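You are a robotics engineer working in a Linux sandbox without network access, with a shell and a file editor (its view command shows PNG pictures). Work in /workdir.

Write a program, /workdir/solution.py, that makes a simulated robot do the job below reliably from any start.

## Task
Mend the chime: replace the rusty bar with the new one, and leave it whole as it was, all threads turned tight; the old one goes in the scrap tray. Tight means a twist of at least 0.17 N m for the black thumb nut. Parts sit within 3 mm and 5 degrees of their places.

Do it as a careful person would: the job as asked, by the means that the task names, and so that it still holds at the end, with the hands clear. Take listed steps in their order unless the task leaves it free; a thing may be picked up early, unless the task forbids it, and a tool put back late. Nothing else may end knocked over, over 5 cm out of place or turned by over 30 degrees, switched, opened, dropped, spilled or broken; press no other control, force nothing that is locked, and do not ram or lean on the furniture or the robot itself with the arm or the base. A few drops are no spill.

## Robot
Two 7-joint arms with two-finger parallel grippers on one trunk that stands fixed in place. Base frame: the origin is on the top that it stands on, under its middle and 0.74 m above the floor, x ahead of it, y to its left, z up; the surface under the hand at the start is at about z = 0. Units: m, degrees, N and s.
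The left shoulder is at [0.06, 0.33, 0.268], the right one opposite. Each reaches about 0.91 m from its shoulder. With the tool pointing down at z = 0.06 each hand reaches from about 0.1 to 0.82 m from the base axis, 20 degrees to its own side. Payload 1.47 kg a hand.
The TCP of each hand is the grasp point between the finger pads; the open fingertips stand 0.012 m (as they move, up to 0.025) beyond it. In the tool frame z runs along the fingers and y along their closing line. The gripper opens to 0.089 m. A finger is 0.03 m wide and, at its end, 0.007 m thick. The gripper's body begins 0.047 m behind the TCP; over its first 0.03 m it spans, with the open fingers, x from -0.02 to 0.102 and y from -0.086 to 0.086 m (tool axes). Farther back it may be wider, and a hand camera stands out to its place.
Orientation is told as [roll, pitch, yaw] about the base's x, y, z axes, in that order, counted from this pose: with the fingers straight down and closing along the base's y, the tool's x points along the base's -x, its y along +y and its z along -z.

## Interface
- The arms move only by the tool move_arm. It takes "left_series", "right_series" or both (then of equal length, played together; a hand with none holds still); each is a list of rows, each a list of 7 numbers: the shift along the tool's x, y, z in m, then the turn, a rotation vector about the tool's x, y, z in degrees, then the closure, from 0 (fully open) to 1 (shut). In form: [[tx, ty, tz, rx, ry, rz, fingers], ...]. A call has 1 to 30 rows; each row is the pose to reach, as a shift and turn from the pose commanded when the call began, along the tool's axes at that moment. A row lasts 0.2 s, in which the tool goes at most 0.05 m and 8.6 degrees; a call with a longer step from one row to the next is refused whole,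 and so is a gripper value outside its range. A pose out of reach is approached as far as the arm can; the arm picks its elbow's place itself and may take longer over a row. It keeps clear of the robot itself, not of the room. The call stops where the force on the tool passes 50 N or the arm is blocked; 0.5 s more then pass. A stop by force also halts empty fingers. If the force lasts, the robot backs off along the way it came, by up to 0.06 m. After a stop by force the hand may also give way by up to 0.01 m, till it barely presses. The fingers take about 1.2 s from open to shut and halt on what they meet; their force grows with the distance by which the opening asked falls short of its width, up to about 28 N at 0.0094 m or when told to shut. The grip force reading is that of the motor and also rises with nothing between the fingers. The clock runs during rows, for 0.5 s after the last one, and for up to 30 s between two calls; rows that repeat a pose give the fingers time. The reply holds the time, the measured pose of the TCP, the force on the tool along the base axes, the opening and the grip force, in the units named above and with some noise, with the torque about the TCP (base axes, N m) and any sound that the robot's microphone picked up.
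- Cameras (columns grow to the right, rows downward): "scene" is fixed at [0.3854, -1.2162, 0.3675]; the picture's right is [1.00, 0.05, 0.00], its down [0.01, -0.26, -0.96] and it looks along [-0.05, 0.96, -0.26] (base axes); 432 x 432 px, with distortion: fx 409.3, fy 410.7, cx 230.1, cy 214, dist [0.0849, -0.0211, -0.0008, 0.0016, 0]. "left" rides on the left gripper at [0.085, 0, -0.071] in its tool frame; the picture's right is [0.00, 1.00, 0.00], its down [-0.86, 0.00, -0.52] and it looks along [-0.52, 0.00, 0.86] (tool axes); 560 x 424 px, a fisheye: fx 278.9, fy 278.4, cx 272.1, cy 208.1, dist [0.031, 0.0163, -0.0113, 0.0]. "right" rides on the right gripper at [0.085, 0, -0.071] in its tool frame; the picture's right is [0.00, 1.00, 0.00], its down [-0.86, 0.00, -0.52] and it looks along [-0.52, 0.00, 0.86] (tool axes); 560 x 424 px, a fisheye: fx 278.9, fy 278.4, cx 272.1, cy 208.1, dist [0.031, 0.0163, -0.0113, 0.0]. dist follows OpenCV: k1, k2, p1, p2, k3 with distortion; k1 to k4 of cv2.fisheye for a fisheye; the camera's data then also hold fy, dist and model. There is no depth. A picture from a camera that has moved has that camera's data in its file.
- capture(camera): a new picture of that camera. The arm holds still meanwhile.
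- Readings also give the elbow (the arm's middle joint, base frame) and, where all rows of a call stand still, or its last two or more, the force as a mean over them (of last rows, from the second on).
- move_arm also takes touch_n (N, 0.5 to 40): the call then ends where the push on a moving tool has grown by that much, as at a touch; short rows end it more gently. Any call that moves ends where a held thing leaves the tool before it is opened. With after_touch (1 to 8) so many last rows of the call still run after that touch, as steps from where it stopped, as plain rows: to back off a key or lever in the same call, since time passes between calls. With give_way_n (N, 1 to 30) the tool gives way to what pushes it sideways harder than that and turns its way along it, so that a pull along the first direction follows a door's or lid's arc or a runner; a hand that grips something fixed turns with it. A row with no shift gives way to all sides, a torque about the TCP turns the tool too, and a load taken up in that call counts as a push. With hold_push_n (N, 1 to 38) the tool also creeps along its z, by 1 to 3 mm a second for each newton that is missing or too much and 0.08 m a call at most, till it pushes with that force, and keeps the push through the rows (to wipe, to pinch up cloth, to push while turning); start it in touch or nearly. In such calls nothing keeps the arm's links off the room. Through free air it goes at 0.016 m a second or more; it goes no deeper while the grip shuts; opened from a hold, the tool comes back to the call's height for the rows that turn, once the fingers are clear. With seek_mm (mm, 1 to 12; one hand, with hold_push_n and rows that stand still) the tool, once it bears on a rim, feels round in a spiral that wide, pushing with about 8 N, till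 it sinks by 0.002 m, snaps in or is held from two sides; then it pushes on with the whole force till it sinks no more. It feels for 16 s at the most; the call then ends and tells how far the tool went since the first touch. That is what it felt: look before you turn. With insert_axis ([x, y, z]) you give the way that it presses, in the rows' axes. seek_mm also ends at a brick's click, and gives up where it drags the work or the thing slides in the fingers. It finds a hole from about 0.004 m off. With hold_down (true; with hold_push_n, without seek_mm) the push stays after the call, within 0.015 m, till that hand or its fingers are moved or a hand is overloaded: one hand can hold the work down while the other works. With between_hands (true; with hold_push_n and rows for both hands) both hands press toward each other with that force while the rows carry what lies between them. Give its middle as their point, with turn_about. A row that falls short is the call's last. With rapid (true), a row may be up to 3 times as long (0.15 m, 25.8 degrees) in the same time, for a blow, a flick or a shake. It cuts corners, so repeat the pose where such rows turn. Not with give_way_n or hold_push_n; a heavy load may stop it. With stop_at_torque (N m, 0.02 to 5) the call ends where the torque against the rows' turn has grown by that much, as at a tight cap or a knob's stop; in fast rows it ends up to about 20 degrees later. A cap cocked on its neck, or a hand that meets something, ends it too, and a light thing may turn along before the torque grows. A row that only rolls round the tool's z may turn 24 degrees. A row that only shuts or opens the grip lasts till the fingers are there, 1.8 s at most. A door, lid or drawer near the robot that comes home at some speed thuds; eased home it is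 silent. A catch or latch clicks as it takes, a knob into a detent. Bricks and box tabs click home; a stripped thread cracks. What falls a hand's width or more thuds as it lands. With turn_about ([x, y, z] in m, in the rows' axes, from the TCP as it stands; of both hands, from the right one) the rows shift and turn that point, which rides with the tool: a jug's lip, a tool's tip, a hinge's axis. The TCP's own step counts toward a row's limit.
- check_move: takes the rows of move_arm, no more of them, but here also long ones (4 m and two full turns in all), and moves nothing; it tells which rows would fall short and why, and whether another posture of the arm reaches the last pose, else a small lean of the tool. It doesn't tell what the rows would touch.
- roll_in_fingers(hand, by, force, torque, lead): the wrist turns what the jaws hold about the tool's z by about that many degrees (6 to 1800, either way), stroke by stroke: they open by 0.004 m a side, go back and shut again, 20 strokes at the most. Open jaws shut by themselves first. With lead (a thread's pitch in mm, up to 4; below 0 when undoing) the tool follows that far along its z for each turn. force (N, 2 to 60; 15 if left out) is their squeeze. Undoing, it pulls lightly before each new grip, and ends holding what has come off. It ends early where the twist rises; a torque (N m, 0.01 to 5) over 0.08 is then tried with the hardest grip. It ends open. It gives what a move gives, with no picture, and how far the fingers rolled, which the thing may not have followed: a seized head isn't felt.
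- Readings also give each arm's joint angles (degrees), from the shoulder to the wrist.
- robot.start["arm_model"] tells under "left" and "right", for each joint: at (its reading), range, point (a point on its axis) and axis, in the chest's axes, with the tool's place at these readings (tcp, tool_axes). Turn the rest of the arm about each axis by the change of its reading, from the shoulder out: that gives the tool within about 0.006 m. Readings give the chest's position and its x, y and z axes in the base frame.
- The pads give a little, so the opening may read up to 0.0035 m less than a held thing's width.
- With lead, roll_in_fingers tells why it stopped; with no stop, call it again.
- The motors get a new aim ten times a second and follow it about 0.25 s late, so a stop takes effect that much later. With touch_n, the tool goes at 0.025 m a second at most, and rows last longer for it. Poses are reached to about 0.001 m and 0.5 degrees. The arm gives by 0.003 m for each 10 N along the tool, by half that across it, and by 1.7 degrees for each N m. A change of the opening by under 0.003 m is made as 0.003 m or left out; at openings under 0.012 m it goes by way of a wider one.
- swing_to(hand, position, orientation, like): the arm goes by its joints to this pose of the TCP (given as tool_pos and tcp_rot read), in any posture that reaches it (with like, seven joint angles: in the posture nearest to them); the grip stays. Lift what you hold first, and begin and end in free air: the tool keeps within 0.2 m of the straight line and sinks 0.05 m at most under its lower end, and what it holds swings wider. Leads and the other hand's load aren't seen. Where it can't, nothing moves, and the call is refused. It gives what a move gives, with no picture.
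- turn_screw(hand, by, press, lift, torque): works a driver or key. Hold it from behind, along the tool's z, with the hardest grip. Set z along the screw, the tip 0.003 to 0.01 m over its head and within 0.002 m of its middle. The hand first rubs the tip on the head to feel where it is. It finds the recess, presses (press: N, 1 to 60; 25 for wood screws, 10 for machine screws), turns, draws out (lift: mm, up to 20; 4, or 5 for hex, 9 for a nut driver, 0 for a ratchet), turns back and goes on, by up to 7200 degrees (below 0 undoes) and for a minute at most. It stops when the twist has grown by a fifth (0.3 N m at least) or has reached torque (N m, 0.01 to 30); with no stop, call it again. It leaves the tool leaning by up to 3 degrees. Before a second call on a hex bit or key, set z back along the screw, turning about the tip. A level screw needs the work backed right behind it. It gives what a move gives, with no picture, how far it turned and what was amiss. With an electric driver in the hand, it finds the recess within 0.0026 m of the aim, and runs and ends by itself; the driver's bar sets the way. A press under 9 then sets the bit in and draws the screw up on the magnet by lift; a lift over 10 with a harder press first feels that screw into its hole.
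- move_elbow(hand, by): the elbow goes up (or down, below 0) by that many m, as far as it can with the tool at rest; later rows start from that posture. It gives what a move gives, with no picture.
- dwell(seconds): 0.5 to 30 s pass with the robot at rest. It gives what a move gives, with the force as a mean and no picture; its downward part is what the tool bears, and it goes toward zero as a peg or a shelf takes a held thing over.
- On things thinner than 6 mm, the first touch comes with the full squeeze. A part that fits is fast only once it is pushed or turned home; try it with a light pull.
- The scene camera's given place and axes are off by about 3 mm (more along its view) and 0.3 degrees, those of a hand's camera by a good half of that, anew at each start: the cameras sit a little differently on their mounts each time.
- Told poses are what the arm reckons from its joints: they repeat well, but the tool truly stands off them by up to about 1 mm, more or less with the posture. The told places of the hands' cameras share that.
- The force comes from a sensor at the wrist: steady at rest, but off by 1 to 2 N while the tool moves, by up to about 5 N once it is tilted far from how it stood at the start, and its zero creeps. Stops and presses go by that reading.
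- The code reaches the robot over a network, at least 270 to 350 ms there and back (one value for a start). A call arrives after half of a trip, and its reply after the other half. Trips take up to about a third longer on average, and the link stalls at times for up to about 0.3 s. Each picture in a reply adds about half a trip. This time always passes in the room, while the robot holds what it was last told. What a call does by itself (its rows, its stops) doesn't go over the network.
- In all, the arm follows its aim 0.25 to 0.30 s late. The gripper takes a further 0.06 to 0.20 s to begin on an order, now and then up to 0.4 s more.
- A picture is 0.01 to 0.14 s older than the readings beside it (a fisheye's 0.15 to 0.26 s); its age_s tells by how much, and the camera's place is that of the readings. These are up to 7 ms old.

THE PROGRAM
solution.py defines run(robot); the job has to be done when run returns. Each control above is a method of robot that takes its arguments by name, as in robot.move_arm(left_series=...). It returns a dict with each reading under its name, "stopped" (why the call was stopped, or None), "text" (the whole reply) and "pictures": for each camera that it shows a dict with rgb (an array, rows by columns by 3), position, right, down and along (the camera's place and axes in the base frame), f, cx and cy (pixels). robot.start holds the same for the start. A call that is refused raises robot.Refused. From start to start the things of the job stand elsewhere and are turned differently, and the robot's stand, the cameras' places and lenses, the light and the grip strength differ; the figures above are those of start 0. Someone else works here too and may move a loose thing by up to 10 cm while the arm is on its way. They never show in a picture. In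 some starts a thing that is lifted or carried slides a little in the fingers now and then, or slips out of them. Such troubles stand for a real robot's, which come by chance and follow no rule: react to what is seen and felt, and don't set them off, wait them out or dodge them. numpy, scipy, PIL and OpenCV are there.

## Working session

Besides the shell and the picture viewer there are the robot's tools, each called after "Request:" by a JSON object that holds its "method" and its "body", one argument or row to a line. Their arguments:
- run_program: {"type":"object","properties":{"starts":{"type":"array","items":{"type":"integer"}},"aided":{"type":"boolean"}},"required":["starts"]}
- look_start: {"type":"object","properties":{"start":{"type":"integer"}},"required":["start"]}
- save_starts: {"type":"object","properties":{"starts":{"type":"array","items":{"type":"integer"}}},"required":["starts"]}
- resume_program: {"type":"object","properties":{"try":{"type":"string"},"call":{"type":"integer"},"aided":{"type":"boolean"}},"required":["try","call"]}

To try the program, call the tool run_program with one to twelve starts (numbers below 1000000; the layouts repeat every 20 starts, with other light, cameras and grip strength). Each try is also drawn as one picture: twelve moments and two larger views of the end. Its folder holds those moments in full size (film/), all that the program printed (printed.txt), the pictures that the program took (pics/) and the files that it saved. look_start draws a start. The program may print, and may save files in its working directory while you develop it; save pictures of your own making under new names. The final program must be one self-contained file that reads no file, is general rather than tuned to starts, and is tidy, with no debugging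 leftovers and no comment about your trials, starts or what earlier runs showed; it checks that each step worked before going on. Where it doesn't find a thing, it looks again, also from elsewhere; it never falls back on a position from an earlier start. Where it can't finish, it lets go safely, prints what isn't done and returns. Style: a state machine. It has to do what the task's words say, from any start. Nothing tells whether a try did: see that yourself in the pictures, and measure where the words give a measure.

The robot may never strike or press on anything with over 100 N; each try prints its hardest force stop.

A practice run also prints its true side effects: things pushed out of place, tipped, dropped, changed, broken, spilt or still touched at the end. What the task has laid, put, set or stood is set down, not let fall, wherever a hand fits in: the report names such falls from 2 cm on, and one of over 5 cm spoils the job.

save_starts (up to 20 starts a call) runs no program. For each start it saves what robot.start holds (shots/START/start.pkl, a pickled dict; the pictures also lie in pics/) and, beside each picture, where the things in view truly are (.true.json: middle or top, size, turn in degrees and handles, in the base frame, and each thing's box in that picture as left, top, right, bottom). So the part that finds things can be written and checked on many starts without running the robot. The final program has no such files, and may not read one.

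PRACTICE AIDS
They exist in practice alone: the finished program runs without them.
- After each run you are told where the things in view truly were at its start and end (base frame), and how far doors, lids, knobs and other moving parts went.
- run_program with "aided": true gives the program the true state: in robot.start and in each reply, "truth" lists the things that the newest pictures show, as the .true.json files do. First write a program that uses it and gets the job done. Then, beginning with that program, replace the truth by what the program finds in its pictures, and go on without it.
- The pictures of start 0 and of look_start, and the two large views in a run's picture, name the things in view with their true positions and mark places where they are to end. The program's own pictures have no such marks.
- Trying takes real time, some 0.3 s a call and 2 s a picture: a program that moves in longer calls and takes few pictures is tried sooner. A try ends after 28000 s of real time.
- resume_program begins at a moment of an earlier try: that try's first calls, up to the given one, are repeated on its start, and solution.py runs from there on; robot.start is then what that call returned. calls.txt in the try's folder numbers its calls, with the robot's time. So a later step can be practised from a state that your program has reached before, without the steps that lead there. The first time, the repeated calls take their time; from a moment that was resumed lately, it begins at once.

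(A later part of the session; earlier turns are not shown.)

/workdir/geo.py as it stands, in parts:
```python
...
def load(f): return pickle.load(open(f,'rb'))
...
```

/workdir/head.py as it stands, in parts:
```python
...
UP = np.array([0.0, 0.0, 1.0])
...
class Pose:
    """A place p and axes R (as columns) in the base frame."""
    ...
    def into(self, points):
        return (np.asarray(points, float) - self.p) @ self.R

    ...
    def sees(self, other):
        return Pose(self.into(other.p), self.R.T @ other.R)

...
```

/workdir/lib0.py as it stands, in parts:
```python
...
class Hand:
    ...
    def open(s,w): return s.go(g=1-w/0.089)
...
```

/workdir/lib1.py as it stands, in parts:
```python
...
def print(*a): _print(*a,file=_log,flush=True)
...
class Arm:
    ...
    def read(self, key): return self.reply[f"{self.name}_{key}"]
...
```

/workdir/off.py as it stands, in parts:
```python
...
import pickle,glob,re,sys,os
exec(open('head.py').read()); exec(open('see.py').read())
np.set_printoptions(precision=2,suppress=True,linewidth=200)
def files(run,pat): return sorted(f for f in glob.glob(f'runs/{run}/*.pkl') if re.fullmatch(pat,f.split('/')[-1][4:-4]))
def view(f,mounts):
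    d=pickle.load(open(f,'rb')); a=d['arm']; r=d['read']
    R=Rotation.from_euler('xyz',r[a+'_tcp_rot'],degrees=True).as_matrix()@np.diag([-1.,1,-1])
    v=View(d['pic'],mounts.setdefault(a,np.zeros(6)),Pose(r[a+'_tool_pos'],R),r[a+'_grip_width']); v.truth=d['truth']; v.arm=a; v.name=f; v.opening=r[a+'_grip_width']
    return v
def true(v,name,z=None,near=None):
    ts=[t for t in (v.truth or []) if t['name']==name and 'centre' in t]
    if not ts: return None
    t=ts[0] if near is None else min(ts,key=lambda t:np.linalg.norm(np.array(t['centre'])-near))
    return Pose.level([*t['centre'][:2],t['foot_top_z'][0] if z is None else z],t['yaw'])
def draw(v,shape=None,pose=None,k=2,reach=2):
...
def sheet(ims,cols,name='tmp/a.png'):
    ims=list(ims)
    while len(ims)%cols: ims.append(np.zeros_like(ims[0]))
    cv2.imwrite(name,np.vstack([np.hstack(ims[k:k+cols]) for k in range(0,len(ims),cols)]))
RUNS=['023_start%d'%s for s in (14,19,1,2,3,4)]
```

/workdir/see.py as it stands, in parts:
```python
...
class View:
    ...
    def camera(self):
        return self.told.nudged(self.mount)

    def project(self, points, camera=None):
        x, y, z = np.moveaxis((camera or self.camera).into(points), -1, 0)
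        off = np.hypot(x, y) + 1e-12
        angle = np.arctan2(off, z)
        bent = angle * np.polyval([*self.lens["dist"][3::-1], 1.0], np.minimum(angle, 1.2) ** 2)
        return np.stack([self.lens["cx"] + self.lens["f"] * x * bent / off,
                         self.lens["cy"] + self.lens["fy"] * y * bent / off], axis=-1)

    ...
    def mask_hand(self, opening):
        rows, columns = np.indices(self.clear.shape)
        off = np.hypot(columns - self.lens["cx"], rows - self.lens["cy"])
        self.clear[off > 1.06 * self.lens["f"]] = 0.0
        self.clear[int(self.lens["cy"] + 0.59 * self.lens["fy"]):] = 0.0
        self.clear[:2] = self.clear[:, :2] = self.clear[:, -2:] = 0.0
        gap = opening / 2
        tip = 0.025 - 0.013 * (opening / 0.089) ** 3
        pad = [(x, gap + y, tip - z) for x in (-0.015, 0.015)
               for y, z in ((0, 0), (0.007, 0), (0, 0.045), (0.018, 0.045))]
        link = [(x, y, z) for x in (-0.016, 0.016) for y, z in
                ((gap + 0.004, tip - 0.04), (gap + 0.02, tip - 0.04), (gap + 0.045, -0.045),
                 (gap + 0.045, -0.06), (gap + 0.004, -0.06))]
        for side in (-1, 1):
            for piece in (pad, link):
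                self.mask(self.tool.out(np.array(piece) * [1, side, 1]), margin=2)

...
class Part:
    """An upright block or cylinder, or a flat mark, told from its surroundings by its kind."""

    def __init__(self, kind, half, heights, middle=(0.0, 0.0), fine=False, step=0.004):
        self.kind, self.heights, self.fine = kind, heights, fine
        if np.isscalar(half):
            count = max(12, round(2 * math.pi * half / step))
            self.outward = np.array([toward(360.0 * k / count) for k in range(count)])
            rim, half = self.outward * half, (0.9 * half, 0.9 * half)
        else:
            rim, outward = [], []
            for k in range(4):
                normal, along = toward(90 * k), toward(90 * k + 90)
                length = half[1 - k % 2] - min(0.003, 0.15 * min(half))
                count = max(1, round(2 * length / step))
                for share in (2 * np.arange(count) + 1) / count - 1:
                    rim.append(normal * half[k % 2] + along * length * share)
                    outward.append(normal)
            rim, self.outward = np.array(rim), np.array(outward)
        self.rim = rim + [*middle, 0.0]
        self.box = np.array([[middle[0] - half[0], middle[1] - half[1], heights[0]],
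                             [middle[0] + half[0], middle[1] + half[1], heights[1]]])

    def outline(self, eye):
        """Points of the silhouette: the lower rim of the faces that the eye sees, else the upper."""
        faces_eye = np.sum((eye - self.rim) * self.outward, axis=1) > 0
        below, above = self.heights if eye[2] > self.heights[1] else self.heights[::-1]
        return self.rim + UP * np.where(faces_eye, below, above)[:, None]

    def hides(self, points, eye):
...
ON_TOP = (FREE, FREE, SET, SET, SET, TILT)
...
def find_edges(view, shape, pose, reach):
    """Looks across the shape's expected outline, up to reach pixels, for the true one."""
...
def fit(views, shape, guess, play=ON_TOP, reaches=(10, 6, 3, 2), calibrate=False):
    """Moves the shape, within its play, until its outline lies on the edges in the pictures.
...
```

```bash
cd /workdir && cat > t3.py <<'E'
from off import *
for i in (0,1,2,5,14,16,19):
    s=pickle.load(open(f'shots/{i}/start.pkl','rb'))
    for a in ('left','right'):
        R=Rotation.from_euler('xyz',s[a+'_tcp_rot'],degrees=True).as_matrix()@np.diag([-1.,1,-1]); pic=s['pictures'][a]
        l=Pose(s[a+'_tool_pos'],R).sees(Pose(pic['position'],np.column_stack([pic['right'],pic['down'],pic['along']])))
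        print(i,a,l.p*1000,l.R[:,2]*1000,np.degrees(np.arcsin(l.R[0,2])).round(2),pic['f'])
E
python t3.py
```

```text
0 left [ 84.9    0.05 -71.4 ] [-515.9   -1.3  856.7] -31.06 278.9
0 right [ 85.5   -0.62 -70.9 ] [-516.9    -1.01  856.  ] -31.12 278.9
1 left [ 84.8   0.  -71.2] [-517.5    0.6  855.7] -31.16 278.9
1 right [ 84.7   -0.75 -70.5 ] [-518.1    1.3  855.3] -31.21 278.9
2 left [ 85.1   -0.22 -71.1 ] [-517.4     2.69  855.7 ] -31.16 278.9
2 right [ 85.7  -0.3 -70.5] [-516.9    2.3  856. ] -31.12 278.9
5 left [ 85.3   0.3 -71.2] [-516.     1.1  856.6] -31.06 278.9
5 right [ 85.3    0.72 -70.7 ] [-515.5    0.5  856.9] -31.03 278.9
14 left [ 84.5  -0.4 -71.2] [-516.5    0.8  856.3] -31.1 278.9
14 right [ 85.6   -0.65 -70.8 ] [-517.3    0.2  855.8] -31.15 278.9
16 left [ 85.22  -0.55 -70.95] [-517.4   -1.3  855.7] -31.16 278.9
16 right [ 85.8    0.18 -70.8 ] [-516.2    -2.91  856.51] -31.08 278.9
19 left [ 85.1   -0.05 -71.  ] [-518.4   -1.7  855.1] -31.22 278.9
19 right [ 84.4   0.  -70.9] [-518.2   -0.9  855.2] -31.21 278.9
```

```bash
cd /workdir && cat > t4.py <<'E'
# bundle adjust the dimensions
from off import *
from scipy.optimize import least_squares
D0=dict(bu=.15,bv=.09,cu=.1045,cv=.0755,ctop=.078,hu=.02,hv=.055,htop=.096,s0=.04,sp=.009,sw=.0015,sl=.05,btop=.018)
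def closed(d):
    sh=[Part('wood',(d['bu'],d['bv']),(0,d['btop']),step=.006),Part('pale',(d['cu'],d['cv']),(d['btop'],d['ctop']),step=.005),Part('wood',(d['hu'],d['hv']),(d['ctop'],d['htop']))]
    sh+=[Part('shade',(d['sw'],d['sl']),(d['ctop'],d['ctop']),(s*(d['s0']+d['sp']*k),0),fine=True,step=.02) for s in(-1,1) for k in range(7)]
    return sh
if __name__=='__main__':
    ims=[]
    for run in RUNS:
        m={}; vs=[view(f,m) for f in files(run,'cover[0123]')]; t=true(vs[-1],'door chime base',0)
        r=fit(vs,closed(D0),t,ON_TOP,calibrate=True)
        print(run,t.into(r.pose.p)*1000,round(r.pose.yaw,2),round(r.share,2),vs[0].mount[:3]*1000,np.degrees(vs[0].mount[3:]))
        if run in(RUNS[1],RUNS[3]): ims+=[draw(v,closed(D0),r.pose,k=2)[:700,150:1000] for v in vs[1:4:2]]
    sheet(ims,2)
E
python t4.py
```

```text
023_start14 [-0.22  0.27 -0.  ] -45.04 0.83 [-1.57  1.28 -4.27] [-0.16  0.2   0.04]
023_start19 [ 0.66 -1.32 -0.  ] 45.02 0.84 [ 1.22  0.3  -2.2 ] [0.01 0.02 0.01]
023_start1 [0.19 0.24 0.  ] -44.9 0.82 [-0.99 -2.81  3.62] [-0.32  0.12  0.05]
023_start2 [ 0.4  -0.11  0.  ] -45.0 0.81 [ 0.1  -0.81  6.02] [-0.3   0.15  0.04]
023_start3 [ 0.01  0.13 -0.  ] -45.41 0.78 [-1.36 -0.12 -1.59] [-0.21  0.29  0.1 ]
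023_start4 [-0.59  0.14  0.  ] -45.01 0.79 [-0.68 -1.67  0.15] [-0.12  0.26  0.07]
```

View /workdir/tmp/a.png

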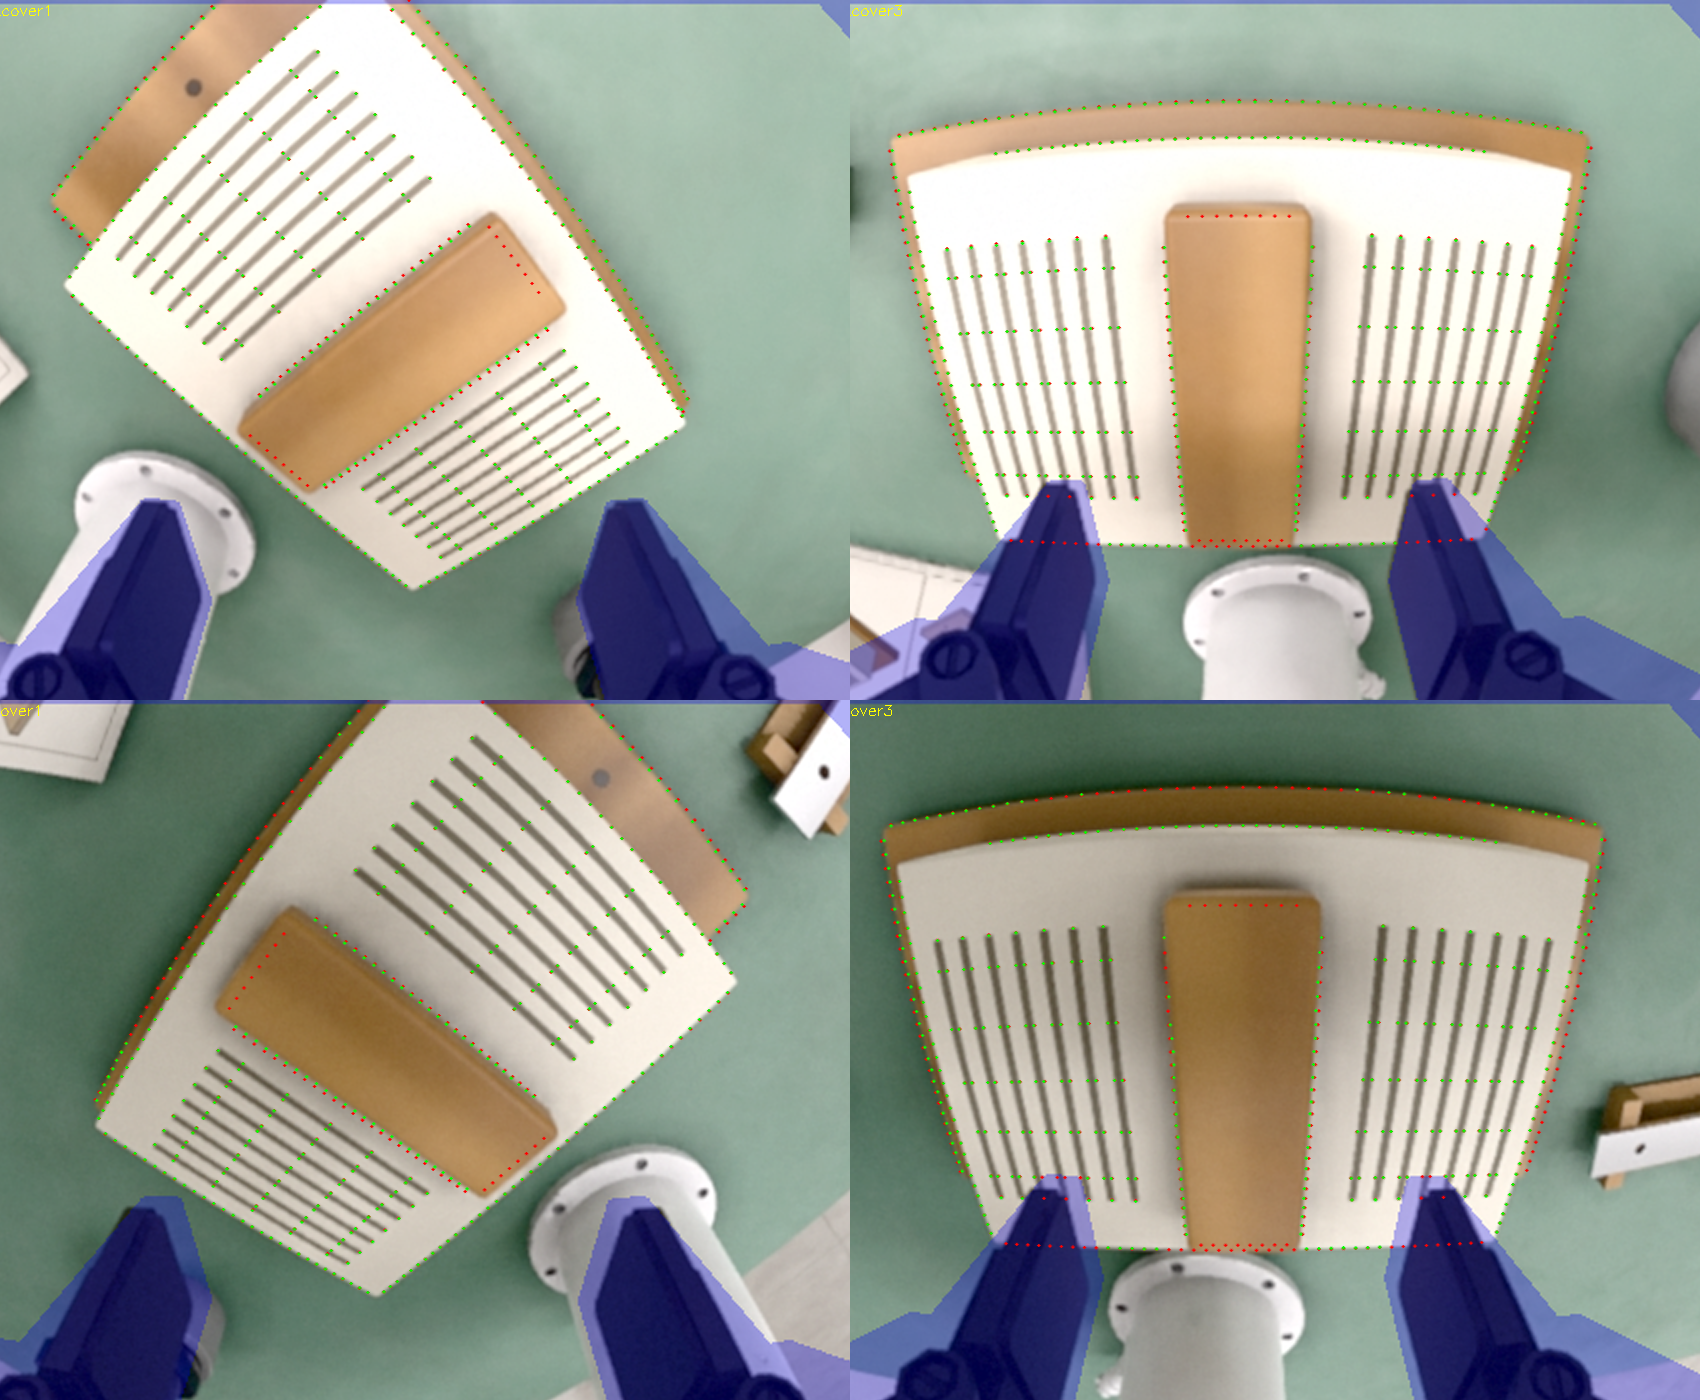

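```bash
cd /workdir && cat > t3.py <<'E'
from off import *
for arm in ('left','right'):
  out=[]
  for f in files(RUNS[3],'.*'):
    d=pickle.load(open(f,'rb')); a=d['arm']; s=d['read']; pic=d['pic']
    if a!=arm: continue
    R=Rotation.from_euler('xyz',s[a+'_tcp_rot'],degrees=True).as_matrix()@np.diag([-1.,1,-1])
    l=Pose(s[a+'_tool_pos'],R).sees(Pose(pic['position'],np.column_stack([pic['right'],pic['down'],pic['along']])))
    q=l.p*1000-[85,0,-71]
    out.append('%s %.1f %.1f %.1f'%(f.split('/')[-1][:8],*q))
  print(arm,' | '.join(out))
E
python t3.py
```

```text
left 000_surv 0.2 -0.0 -0.2 | 005_cove -0.1 0.5 -0.1 | 006_cove 0.2 0.0 0.2 | 007_cove -0.4 -0.0 -0.3 | 008_cove -0.4 -0.0 -0.2 | 009_cove -0.4 -0.0 -0.3 | 010_cove -0.1 0.1 -0.2 | 011_cove 0.1 0.0 -0.1 | 012_cove 0.1 0.1 0.0 | 013_popp -0.2 0.2 -0.3 | 014_loos -0.4 0.1 0.1 | 015_loos -0.2 0.7 -0.3 | 024_open -0.2 0.1 -0.2 | 025_open -0.0 0.1 -0.0 | 026_open 0.3 0.4 -0.1 | 027_over -0.0 0.3 -0.4 | 028_nuth 0.1 -0.0 -0.0 | 029_nuth -0.6 0.2 -0.4 | 030_nuth 0.3 0.8 0.0 | 031_nutd 0.6 0.1 -0.7 | 032_over 0.1 0.5 0.2 | 033_nuth 0.1 -0.4 0.0 | 034_nuth -0.3 -0.0 0.3 | 035_nuth 0.1 -0.1 0.1 | 036_nutd 0.4 0.1 -0.3 | 037_nonu -0.2 0.7 0.1 | 062_with -0.1 0.0 -0.5 | 063_loos 0.3 0.4 -0.6 | 064_loos 0.1 0.1 -0.6 | 065_loos -0.1 0.4 -0.4 | 066_loos -0.0 0.4 -0.2 | 067_nuth 0.3 0.4 -0.2 | 068_nuth -0.4 0.2 -0.1 | 069_nuth -0.1 0.0 -0.5 | 070_nuth -0.4 0.0 -0.0 | 071_nuth -0.1 0.3 -0.2 | 072_tigh 0.3 0.8 0.2 | 073_over 0.4 0.5 -0.4 | 074_snug 0.4 0.7 0.2 | 075_loos 0.1 0.3 0.1 | 076_loos 0.3 0.5 -0.5 | 077_loos 0.1 0.1 0.0 | 078_loos 0.1 0.2 -0.1 | 079_nuth 0.6 -0.3 0.1 | 080_nuth -0.2 0.5 -0.1 | 081_nuth -0.2 0.1 -0.1 | 082_nuth -0.1 0.4 -0.3 | 083_nuth 0.0 0.1 -0.3 | 084_tigh -0.2 -1.1 -0.6 | 085_over 0.1 0.7 -0.1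 | 086_snug 0.4 0.4 -1.6 | 087_over 0.1 1.0 -0.3 | 088_snug 0.2 0.3 -1.6 | 089_over 0.4 0.3 0.0 | 090_snug 0.3 0.5 -0.4 | 091_done 0.4 0.4 -0.1
right 001_surv -0.8 1.0 0.3 | 002_near -0.3 0.7 0.2 | 003_near -0.1 1.2 0.2 | 004_near -0.2 1.3 -0.0 | 016_ncov -0.9 0.1 0.2 | 017_ncov -0.8 -0.4 0.2 | 018_ncov -0.9 -0.6 0.1 | 019_ncov -0.7 -0.3 0.1 | 020_cove -0.7 -0.3 0.4 | 021_cove -0.7 -0.6 0.6 | 022_cove -0.3 -0.9 0.3 | 023_cove -0.6 0.0 0.4 | 038_tray -0.5 1.1 -0.1 | 039_nope -0.9 -0.0 0.2 | 040_nope -0.7 0.4 0.1 | 041_nope -0.4 0.8 0.3 | 042_old. -0.3 0.8 0.2 | 043_old. -0.3 0.9 0.2 | 044_oldl -0.2 0.7 0.0 | 045_oldh -0.2 0.7 0.2 | 046_oldh -0.3 0.9 0.3 | 047_oldh -1.0 0.9 0.1 | 048_over 0.1 1.6 -0.3 | 049_oldh -0.3 0.9 -0.2 | 050_oldd 0.3 1.2 -0.2 | 051_new. 0.0 0.8 0.6 | 052_new. -0.5 0.8 -0.1 | 053_newl -0.6 0.8 0.2 | 054_newh -0.5 0.9 0.3 | 055_newh -0.2 1.0 0.7 | 056_newh -0.3 0.9 0.2 | 057_newh -0.2 1.1 0.1 | 058_newh -0.3 0.6 0.2 | 059_newh -0.3 0.6 0.3 | 060_newh -0.1 0.6 0.4 | 061_newd -0.1 0.8 0.2 | 092_cove -0.7 -0.1 -0.1 | 093_cove -0.6 -0.6 0.1 | 094_cove -0.7 -0.2 0.0 | 095_cove -0.5 -0.1 0.1 | 096_cove -0.5 -0.5 0.4 | 097_cove -1.1 -0.7 0.0 | 098_cove -0.5 -0.1 0.3 | 099_cove -0.6 -0.5 0.2 | 100_cove -0.7 -0.2 -0.1 | 101_cove -0.7 -0.5 0.5 | 102_end. -0.2 -0.5 0.1
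```

```bash
cd /workdir && cat >> off.py <<'E'
from collections import defaultdict
def resid(v,shape,pose,acc,names,reach=3):
    """outward offset in mm by part, side and rim"""
    eye=pose.into(v.camera.p)
    for p,nm in zip(shape,names):
        if not p.kind: continue
        ks=[o.kind for o in shape]
        for o in shape:
            if o is not p: o.kind=None
        e=find_edges(v,shape,pose,reach)
        for o,k in zip(shape,ks): o.kind=k
        rim=p.outline(eye)
        for pt,n,m in zip(e.points,e.normals,e.marks):
            i=np.argmin(np.linalg.norm(rim-pt,axis=1)); o=p.outward[i]
            q=v.project(pose.out([pt,pt+1e-3*o])); g=(q[1]-q[0])@n; d=eye-pt; sl=(d@o)/d[2]
            side='r' if len(set(map(tuple,np.round(p.outward,3))))>4 else 'uv'[int(abs(o[1])>.5)]
            acc[nm,side,'face' if sl>0 else 'away'].append(((m-q[0])@n/g,abs(sl),g))
def report(acc):
    for k in sorted(acc):
        a=np.array(acc[k]); 
        if len(a)<15: continue
        w=np.ones(len(a)); A=np.c_[np.ones(len(a)),a[:,1]]
        for i in range(10):
            c=np.linalg.lstsq(A*w[:,None],a[:,0]*w,rcond=None)[0]; w=1/np.sqrt(1+((a[:,0]-A@c)/0.3)**2)
        print(k,len(a),'med %.2f mad %.2f | off %.2f + %.2f*slope (slope %.2f+-%.2f) px/mm %.1f'%(np.median(a[:,0]),1.48*np.median(abs(a[:,0]-np.median(a[:,0]))),*c,a[:,1].mean(),a[:,1].std(),a[:,2].mean()))
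E
cat > t5.py <<'E'
from t4 import *
D0.update(hv=.059,htop=.094,bu=.1495,bv=.0895,btop=.0175)
for a in sys.argv[1:]:
    k,x=a.split('='); D0[k]=float(x)
acc=defaultdict(list)
for run in RUNS:
    m={}; vs=[view(f,m) for f in files(run,'cover[0123]')]; t=true(vs[-1],'door chime base',0); sh=closed(D0)
    r=fit(vs,sh,t,ON_TOP,calibrate=True)
    print(run,t.into(r.pose.p)*1000,round(r.pose.yaw,2),round(r.share,2),vs[0].mount[:3]*1000,np.degrees(vs[0].mount[3:]))
    for v in vs: resid(v,sh,r.pose,acc,['board','cover','handle']+['slot']*14,4)
report(acc)
E
python t5.py
```

```text
023_start14 [-0.22  0.3  -0.  ] -45.02 0.92 [-1.46  1.46 -4.27] [-0.12  0.18  0.01]
023_start19 [ 0.73 -1.48 -0.  ] 45.03 0.93 [ 1.08  0.31 -2.16] [0.02 0.02 0.03]
023_start1 [0.19 0.27 0.  ] -44.83 0.91 [-0.89 -2.58  3.62] [-0.27  0.11 -0.02]
023_start2 [ 0.39 -0.1   0.  ] -44.99 0.89 [ 0.16 -0.57  6.01] [-0.25  0.15  0.02]
023_start3 [-0.01  0.11 -0.  ] -45.31 0.87 [-1.25 -0.04 -1.61] [-0.2   0.28 -0.  ]
023_start4 [-0.61  0.15  0.  ] -44.97 0.86 [-0.59 -1.59  0.12] [-0.11  0.24  0.03]
('board', 'u', 'away') 763 med -0.50 mad 0.33 | off -0.26 + -0.48*slope (slope 0.48+-0.15) px/mm 0.8
('board', 'v', 'away') 529 med 0.24 mad 0.42 | off 0.50 + -2.07*slope (slope 0.15+-0.18) px/mm 1.1
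('board', 'v', 'face') 235 med 0.81 mad 0.84 | off 1.61 + -16.44*slope (slope 0.04+-0.00) px/mm 0.7
('cover', 'u', 'away') 1366 med -0.13 mad 0.19 | off 0.03 + -0.26*slope (slope 0.53+-0.27) px/mm 1.0
('cover', 'v', 'away') 1288 med -0.05 mad 0.14 | off -0.01 + -0.11*slope (slope 0.48+-0.32) px/mm 1.1
('cover', 'v', 'face') 492 med 0.04 mad 0.17 | off -0.08 + 2.00*slope (slope 0.06+-0.02) px/mm 1.0
('handle', 'u', 'away') 835 med -0.21 mad 0.18 | off -0.20 + 0.01*slope (slope 0.27+-0.17) px/mm 1.3
('handle', 'u', 'face') 492 med -0.57 mad 0.36 | off 0.53 + -5.17*slope (slope 0.15+-0.11) px/mm 1.2
('handle', 'v', 'away') 228 med 1.00 mad 0.22 | off 0.79 + 0.37*slope (slope 0.60+-0.31) px/mm 1.1
('handle', 'v', 'face') 123 med 0.42 mad 0.54 | off 1.25 + -6.17*slope (slope 0.11+-0.06) px/mm 1.3
('slot', 'u', 'away') 1682 med 0.07 mad 0.18 | off -0.07 + 0.39*slope (slope 0.36+-0.25) px/mm 1.1
('slot', 'u', 'face') 1645 med -0.16 mad 0.18 | off -0.09 + -0.17*slope (slope 0.35+-0.25) px/mm 1.2
('slot', 'v', 'away') 303 med 0.25 mad 0.22 | off -0.13 + 0.61*slope (slope 0.61+-0.12) px/mm 0.9
('slot', 'v', 'face') 336 med -0.22 mad 0.16 | off -0.18 + -0.51*slope (slope 0.12+-0.07) px/mm 1.3
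```

```bash
cd /workdir && python - <<'E'
s=open('see.py').read()
s=s.replace('''fine=False, step=0.004):
        self.kind, self.heights, self.fine = kind, heights, fine''','''bevel=0.0, fine=False, step=0.004):
        self.kind, self.heights, self.bevel, self.fine = kind, heights, bevel, fine''')
s=s.replace('''        faces_eye = np.sum((eye - self.rim) * self.outward, axis=1) > 0
        below, above = self.heights if eye[2] > self.heights[1] else self.heights[::-1]
        return self.rim + UP * np.where(faces_eye, below, above)[:, None]
''','''        slant = np.arctan2(np.sum((eye - self.rim) * self.outward, axis=1), eye[2] - self.heights[1])
        z = np.where(slant > 0, self.heights[0] + self.bevel, self.heights[1] - self.bevel)
        return self.rim + self.outward * self.bevel * (np.cos(slant) - 1)[:, None] \\
            + UP * (z - self.bevel * np.sin(slant))[:, None]
''')
s=s.replace("length = half[1 - k % 2] - min(0.003, 0.15 * min(half))","length = half[1 - k % 2] - min(0.003, 0.15 * min(half)) - bevel")
open('see.py','w').write(s)
E
cat > shapes.py <<'E'


def cover_parts(foot):
    """The cover with its lower rim at this height: shell, handle and slots."""
    top = foot + 0.06
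    return [Part("pale", (0.1045, 0.0755), (foot, top), step=0.005),
            Part("wood", (0.02, 0.06), (top, top + 0.018), bevel=0.003),
            *(Part("shade", (0.0014, 0.05), (top + 0.0004,) * 2, (side * (0.04 + 0.009 * k), 0.0),
                   fine=True, step=0.02) for side in (-1, 1) for k in range(7))]


LEDGE, STUD_U, BAR_V = 0.018, 0.0455, 0.046
BOARD = [Part("wood", (0.15, 0.09), (0.0, LEDGE), bevel=0.003, step=0.006)]
CLOSED_CHIME = BOARD + cover_parts(LEDGE)
OPEN_CHIME = BOARD + [
    Part("pale", (0.0987, 0.0695), (LEDGE, 0.024), bevel=0.001),
    Part("brass", (0.086, 0.014), (0.05, 0.054), (0.0, BAR_V)),
    *(Part("black", 0.0125, (0.06, 0.07), (u, BAR_V)) for u in (-STUD_U, STUD_U)),
    *(Part("brass", 0.0035, (0.024, 0.026), (0.074, v), fine=True) for v in (-0.0135, 0.0, 0.0135)),
    *(Part("shade", 0.003, (LEDGE, LEDGE), (u, 0.0), fine=True) for u in (-0.1285, 0.1285)),
    *(Part(None, (0.083, 0.02), (0.024, 0.042), (0.0, v)) for v in (-BAR_V, BAR_V)),
    Part(None, (0.077, 0.015), (0.05, 0.054), (0.0, -BAR_V)),
    *(Part(None, (0.012, 0.012), (0.06, 0.07), (u, -BAR_V)) for u in (-STUD_U, STUD_U))]
E
sed -i "s#exec(open('see.py').read())#exec(open('see.py').read()); exec(open('shapes.py').read())#" off.py
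cat > t5.py <<'E'
from off import *
acc=defaultdict(list); MM={}
for run in RUNS:
    m={}; vs=[view(f,m) for f in files(run,'cover[0123]')]; t=true(vs[-1],'door chime base',0); sh=CLOSED_CHIME
    r=fit(vs,sh,t,ON_TOP,calibrate=True)
    print(run,vs[0].arm,'closed',t.into(r.pose.p)*1000,round(r.pose.yaw,2),round(r.share,2),vs[0].mount[:3]*1000,np.degrees(vs[0].mount[3:]))
    for v in vs: resid(v,sh,r.pose,acc,['board','cover','handle']+['slot']*14,4)
    for tag in ('open','nopen'):
        m={}; vs=[view(f,m) for f in files(run,tag)]
        if not vs: continue
        t=true(vs[-1],'door chime base',0); sh=OPEN_CHIME
        r=fit(vs,sh,t,ON_TOP,calibrate=True)
        print('     ',vs[0].arm,tag,t.into(r.pose.p)*1000,round(r.pose.yaw,2),round(r.share,2),vs[0].mount[:3]*1000,np.degrees(vs[0].mount[3:]))
        for v in vs: resid(v,sh,r.pose,acc,['board2','chassis','brass','nut','nut']+['term']*3+['hole']*2+['']*9,4)
report(acc)
E
python t5.py
```

```text
023_start14 left closed [-0.21  0.23 -0.  ] -45.04 0.95 [-1.43  1.54 -4.33] [-0.13  0.18  0.01]
      left open [-0.05  0.06 -0.  ] -45.27 0.49 [-1.23  1.85 -4.44] [-0.04  0.1   0.09]
      right nopen [ 0.77 -1.    0.  ] -45.43 0.56 [0.45 0.35 2.97] [0.05 0.08 0.04]
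023_start19 right closed [ 0.68 -1.3  -0.  ] 44.98 0.95 [ 1.12  0.39 -2.21] [0.01 0.02 0.08]
      right open [ 0.94 -1.19 -0.  ] 45.14 0.54 [ 1.    0.06 -2.4 ] [-0.07  0.04 -0.  ]
      left nopen [ 0.13 -0.06  0.  ] 44.98 0.62 [ 0.87 -0.25  2.91] [ 0.03 -0.12 -0.09]
023_start1 left closed [0.18 0.21 0.  ] -44.84 0.95 [-0.8  -2.51  3.52] [-0.28  0.09 -0.04]
      left open [0.26 0.59 0.  ] -44.93 0.47 [-0.86 -1.91  3.43] [-0.1   0.03  0.03]
      right nopen [ 1.13  0.22 -0.  ] -45.05 0.56 [0.15 0.91 0.11] [0.09 0.14 0.07]
023_start2 left closed [ 0.39 -0.16  0.  ] -45.05 0.91 [ 0.23 -0.54  5.96] [-0.27  0.12  0.08]
      left open [ 0.01 -1.08  0.  ] -45.13 0.51 [0.29 0.35 6.26] [-0.11  0.02  0.01]
      right nopen [-1.07 -0.32 -0.  ] -45.19 0.6 [0.49 1.13 2.78] [-0.16 -0.08 -0.05]
023_start3 left closed [-0.02  0.09 -0.  ] -45.24 0.91 [-1.23  0.02 -1.71] [-0.21  0.28 -0.09]
      left open [-0.56 -0.69 -0.  ] -45.51 0.5 [-0.21  1.55 -0.68] [0.03 0.06 0.04]
      right nopen [ 1.11 -0.4   0.  ] -45.27 0.57 [ 0.4  -0.16  4.  ] [-0.06 -0.12 -0.09]
023_start4 left closed [-0.63  0.12  0.  ] -44.98 0.91 [-0.62 -1.54  0.05] [-0.12  0.24  0.02]
      left open [-0.64  0.36  0.  ] -45.17 0.47 [ 0.14 -1.79 -0.05] [-0.09  0.11  0.06]
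      right nopen [-0.2   0.08 -0.  ] -45.23 0.55 [1.14 1.4  4.  ] [0.05 0.09 0.04]
('board', 'u', 'away') 735 med -0.11 mad 0.29 | off -0.52 + 0.85*slope (slope 0.47+-0.14) px/mm 0.8
('board', 'v', 'away') 520 med 0.05 mad 0.30 | off 0.11 + -0.32*slope (slope 0.15+-0.18) px/mm 1.1
('board', 'v', 'face') 232 med 0.47 mad 0.65 | off 0.51 + 1.86*slope (slope 0.04+-0.00) px/mm 0.7
('board2', 'u', 'away') 1546 med -0.05 mad 0.28 | off -0.28 + 0.30*slope (slope 0.70+-0.34) px/mm 0.9
('board2', 'v', 'away') 2735 med -0.03 mad 0.22 | off 0.03 + -0.21*slope (slope 0.34+-0.24) px/mm 1.0
('brass', 'u', 'away') 215 med 0.13 mad 0.35 | off -0.21 + 0.52*slope (slope 0.72+-0.32) px/mm 1.0
('brass', 'u', 'face') 38 med -0.68 mad 0.21 | off -1.12 + 3.25*slope (slope 0.13+-0.03) px/mm 1.4
('brass', 'v', 'away') 833 med -0.03 mad 0.28 | off -0.06 + 0.17*slope (slope 0.25+-0.19) px/mm 1.3
('brass', 'v', 'face') 1015 med -0.27 mad 0.38 | off -0.26 + -0.10*slope (slope 0.17+-0.17) px/mm 1.3
('chassis', 'u', 'away') 1646 med 1.58 mad 0.45 | off 1.24 + 1.02*slope (slope 0.40+-0.30) px/mm 1.1
('chassis', 'u', 'face') 198 med 0.80 mad 0.54 | off 1.63 + -12.60*slope (slope 0.07+-0.00) px/mm 1.3
('chassis', 'v', 'away') 672 med 1.66 mad 0.17 | off 1.63 + 0.45*slope (slope 0.11+-0.16) px/mm 1.2
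('chassis', 'v', 'face') 564 med 1.53 mad 0.14 | off 1.71 + -3.23*slope (slope 0.06+-0.01) px/mm 1.3
('cover', 'u', 'away') 1367 med -0.04 mad 0.17 | off -0.01 + -0.07*slope (slope 0.53+-0.27) px/mm 1.0
('cover', 'v', 'away') 1289 med 0.00 mad 0.14 | off 0.03 + -0.07*slope (slope 0.48+-0.32) px/mm 1.1
('cover', 'v', 'face') 492 med 0.05 mad 0.15 | off -0.06 + 1.83*slope (slope 0.06+-0.02) px/mm 1.0
('handle', 'u', 'away') 800 med -0.03 mad 0.17 | off -0.13 + 0.34*slope (slope 0.27+-0.17) px/mm 1.3
('handle', 'u', 'face') 470 med -0.04 mad 0.31 | off 0.58 + -2.91*slope (slope 0.15+-0.11) px/mm 1.2
('handle', 'v', 'away') 199 med 0.06 mad 0.15 | off -0.08 + 0.24*slope (slope 0.61+-0.31) px/mm 1.1
('handle', 'v', 'face') 107 med -0.12 mad 0.50 | off 0.27 + -3.18*slope (slope 0.10+-0.06) px/mm 1.3
('hole', 'r', 'away') 452 med 1.44 mad 0.83 | off 1.03 + 0.94*slope (slope 0.41+-0.31) px/mm 1.0
('hole', 'r', 'face') 409 med -0.48 mad 0.85 | off 0.08 + -1.48*slope (slope 0.42+-0.30) px/mm 1.0
('nut', 'r', 'away') 704 med -0.07 mad 0.43 | off 0.09 + -0.48*slope (slope 0.35+-0.26) px/mm 1.4
('nut', 'r', 'face') 239 med -0.55 mad 0.59 | off -0.48 + -0.01*slope (slope 0.12+-0.12) px/mm 1.5
('slot', 'u', 'away') 1675 med 0.06 mad 0.15 | off 0.00 + 0.18*slope (slope 0.36+-0.25) px/mm 1.1
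('slot', 'u', 'face') 1653 med 0.04 mad 0.15 | off 0.01 + 0.07*slope (slope 0.35+-0.25) px/mm 1.2
('slot', 'v', 'away') 303 med 0.04 mad 0.19 | off -0.08 + 0.19*slope (slope 0.61+-0.12) px/mm 0.9
('slot', 'v', 'face') 336 med -0.18 mad 0.14 | off -0.14 + -0.42*slope (slope 0.12+-0.07) px/mm 1.3
('term', 'r', 'away') 178 med 0.21 mad 0.88 | off -0.63 + 4.43*slope (slope 0.18+-0.13) px/mm 1.3
('term', 'r', 'face') 194 med -0.49 mad 1.30 | off 0.27 + -4.20*slope (slope 0.16+-0.13) px/mm 1.3
```

```bash
cd /workdir && cat > t6.py <<'E'
from off import *
a=[view(files(r,'cover1')[0],{}).lens['rgb'].mean(2) for r in ('023_start14','023_start2','023_start4')]
im=np.dstack(a)[200:]; im=(255*(im/255)**0.5).astype(np.uint8)
cv2.imwrite('tmp/a.png',cv2.resize(im,None,fx=2.5,fy=2.5,interpolation=cv2.INTER_CUBIC))
E
python t6.py
```

```text
(no output)
```

View /workdir/tmp/a.png

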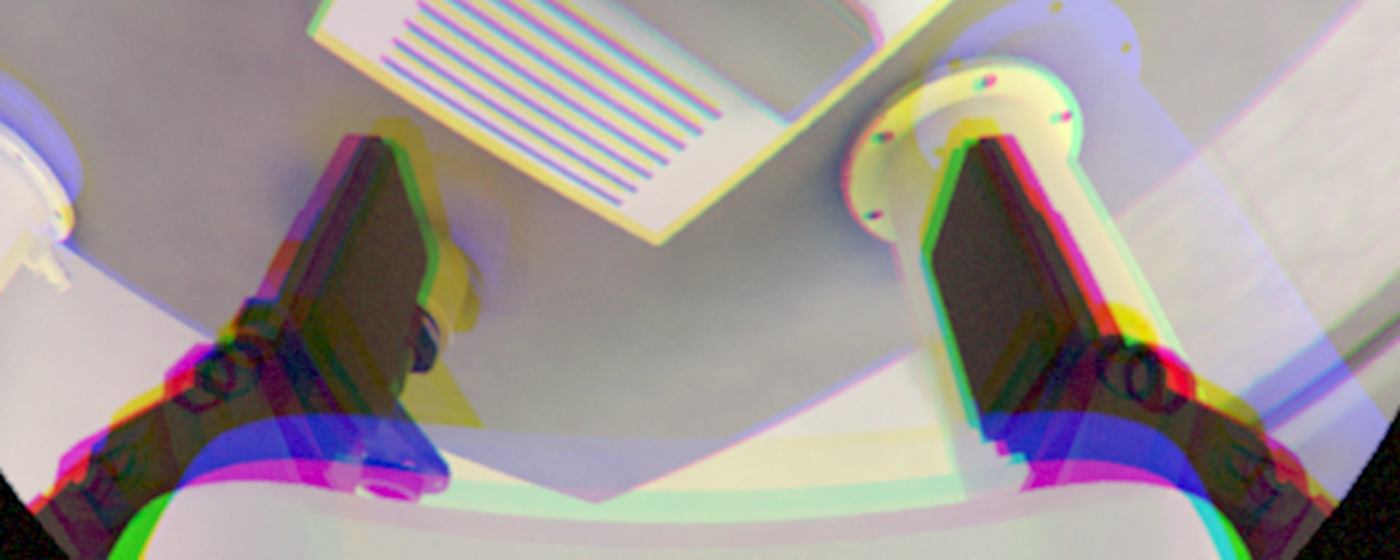

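```bash
cd /workdir && python - <<'E'
s=open('see.py').read()
s=s.replace('''        self.clear[int(self.lens["cy"] + 0.59 * self.lens["fy"]):] = 0.0
''','''        self.clear[int(self.project(self.tool.out([0.028, 0.0, -0.047]))[1]):] = 0.0
''')
open('see.py','w').write(s)
s=open('shapes.py').read()
s=s.replace('(0.0987, 0.0695), (LEDGE, 0.024), bevel=0.001','(0.1005, 0.0713), (LEDGE, 0.0245), bevel=0.002').replace('0.0035, (0.024, 0.026), (0.074, v)','0.0035, (0.026, 0.029), (0.074, v)').replace('Part("shade", 0.003, (LEDGE, LEDGE)','Part("shade", 0.0035, (0.0192, 0.0192)')
open('shapes.py','w').write(s)
E
cat >> t5.py <<'E'
ims=[]
for run,n in (('023_start19','025'),('023_start3','041')):
    m={}; vs=[view(f,m) for f in files(run,'open' if n=='025' else 'nopen')]; r=fit(vs,OPEN_CHIME,true(vs[-1],'door chime base',0),ON_TOP,calibrate=True)
    ims.append(draw(vs[1],OPEN_CHIME,r.pose,k=3)[:950,350:1300])
sheet(ims,2)
E
python t5.py | grep -v "slot\|handle\|'cover\|'board'"
```

```text
023_start14 left closed [-0.21  0.23 -0.  ] -45.04 0.95 [-1.43  1.54 -4.33] [-0.13  0.18  0.01]
      left open [-0.31  0.19 -0.  ] -45.25 0.74 [-1.05  1.53 -4.73] [-0.08  0.06  0.05]
      right nopen [ 0.5  -0.93  0.  ] -45.44 0.78 [ 0.7  -0.14  2.89] [-0.03  0.03 -0.  ]
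023_start19 right closed [ 0.68 -1.3  -0.  ] 44.98 0.95 [ 1.12  0.39 -2.21] [0.01 0.02 0.08]
      right open [ 1.06 -1.3  -0.  ] 45.14 0.8 [ 0.93 -0.06 -2.46] [-0.06  0.04 -0.  ]
      left nopen [-0.66 -0.46  0.  ] 44.93 0.79 [ 0.34 -1.44  2.59] [-0.17  0.04  0.01]
023_start1 left closed [0.18 0.21 0.  ] -44.84 0.95 [-0.8  -2.51  3.52] [-0.28  0.09 -0.04]
      left open [0.01 0.74 0.  ] -44.91 0.73 [-0.62 -2.26  3.17] [-0.13 -0.03 -0.01]
      right nopen [ 0.4  0.1 -0. ] -45.09 0.76 [ 0.86  0.61 -0.09] [-0.    0.02 -0.02]
023_start2 left closed [ 0.39 -0.16  0.  ] -45.05 0.91 [ 0.23 -0.54  5.96] [-0.27  0.12  0.08]
      left open [ 0.07 -0.89  0.  ] -45.16 0.76 [0.19 0.25 5.96] [-0.07  0.04  0.03]
      right nopen [-1.33 -0.45 -0.  ] -45.2 0.81 [0.88 1.   2.71] [-0.2  -0.13 -0.1 ]
023_start3 left closed [-0.02  0.09 -0.  ] -45.24 0.91 [-1.23  0.02 -1.71] [-0.21  0.28 -0.09]
      left open [-0.75  0.1  -0.  ] -45.48 0.73 [ 0.    0.65 -1.69] [ 0.02 -0.03 -0.02]
      right nopen [ 0.82 -0.09  0.  ] -45.3 0.76 [ 0.25 -0.52  3.76] [-0.1  -0.15 -0.09]
023_start4 left closed [-0.63  0.12  0.  ] -44.98 0.91 [-0.62 -1.54  0.05] [-0.12  0.24  0.02]
      left open [-0.72  0.29  0.  ] -45.17 0.71 [ 0.22 -1.67 -0.19] [-0.07  0.1   0.05]
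      right nopen [-0.47  0.21  0.  ] -45.25 0.76 [1.24 1.11 3.8 ] [0.01 0.05 0.01]
('board2', 'u', 'away') 1550 med -0.01 mad 0.29 | off 0.32 + -0.47*slope (slope 0.70+-0.35) px/mm 0.8
('board2', 'v', 'away') 2736 med 0.02 mad 0.26 | off 0.12 + -0.34*slope (slope 0.34+-0.24) px/mm 1.0
('brass', 'u', 'away') 214 med -0.01 mad 0.30 | off -0.02 + -0.00*slope (slope 0.73+-0.32) px/mm 1.0
('brass', 'u', 'face') 38 med -0.14 mad 0.16 | off 0.14 + -1.96*slope (slope 0.14+-0.03) px/mm 1.4
('brass', 'v', 'away') 832 med -0.07 mad 0.30 | off -0.08 + 0.12*slope (slope 0.25+-0.20) px/mm 1.3
('brass', 'v', 'face') 1015 med -0.18 mad 0.41 | off -0.16 + -0.17*slope (slope 0.17+-0.17) px/mm 1.3
('chassis', 'u', 'away') 1703 med 0.02 mad 0.19 | off -0.09 + 0.32*slope (slope 0.42+-0.30) px/mm 1.0
('chassis', 'u', 'face') 198 med -0.28 mad 0.22 | off -1.03 + 11.42*slope (slope 0.06+-0.00) px/mm 1.3
('chassis', 'v', 'away') 963 med -0.03 mad 0.15 | off -0.08 + 0.39*slope (slope 0.14+-0.14) px/mm 1.2
('chassis', 'v', 'face') 576 med -0.10 mad 0.19 | off 0.25 + -7.31*slope (slope 0.05+-0.01) px/mm 1.3
('hole', 'r', 'away') 453 med 0.27 mad 0.84 | off 0.57 + -0.48*slope (slope 0.41+-0.31) px/mm 1.0
('hole', 'r', 'face') 407 med -0.49 mad 0.70 | off -0.79 + 0.46*slope (slope 0.42+-0.30) px/mm 1.0
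('nut', 'r', 'away') 708 med -0.17 mad 0.38 | off 0.11 + -0.86*slope (slope 0.35+-0.26) px/mm 1.4
('nut', 'r', 'face') 262 med -0.36 mad 0.49 | off -0.29 + -0.25*slope (slope 0.13+-0.12) px/mm 1.5
('term', 'r', 'away') 164 med -0.80 mad 0.98 | off -1.55 + 2.57*slope (slope 0.19+-0.14) px/mm 1.3
('term', 'r', 'face') 196 med 0.00 mad 1.41 | off 0.68 + -3.08*slope (slope 0.18+-0.13) px/mm 1.3
```

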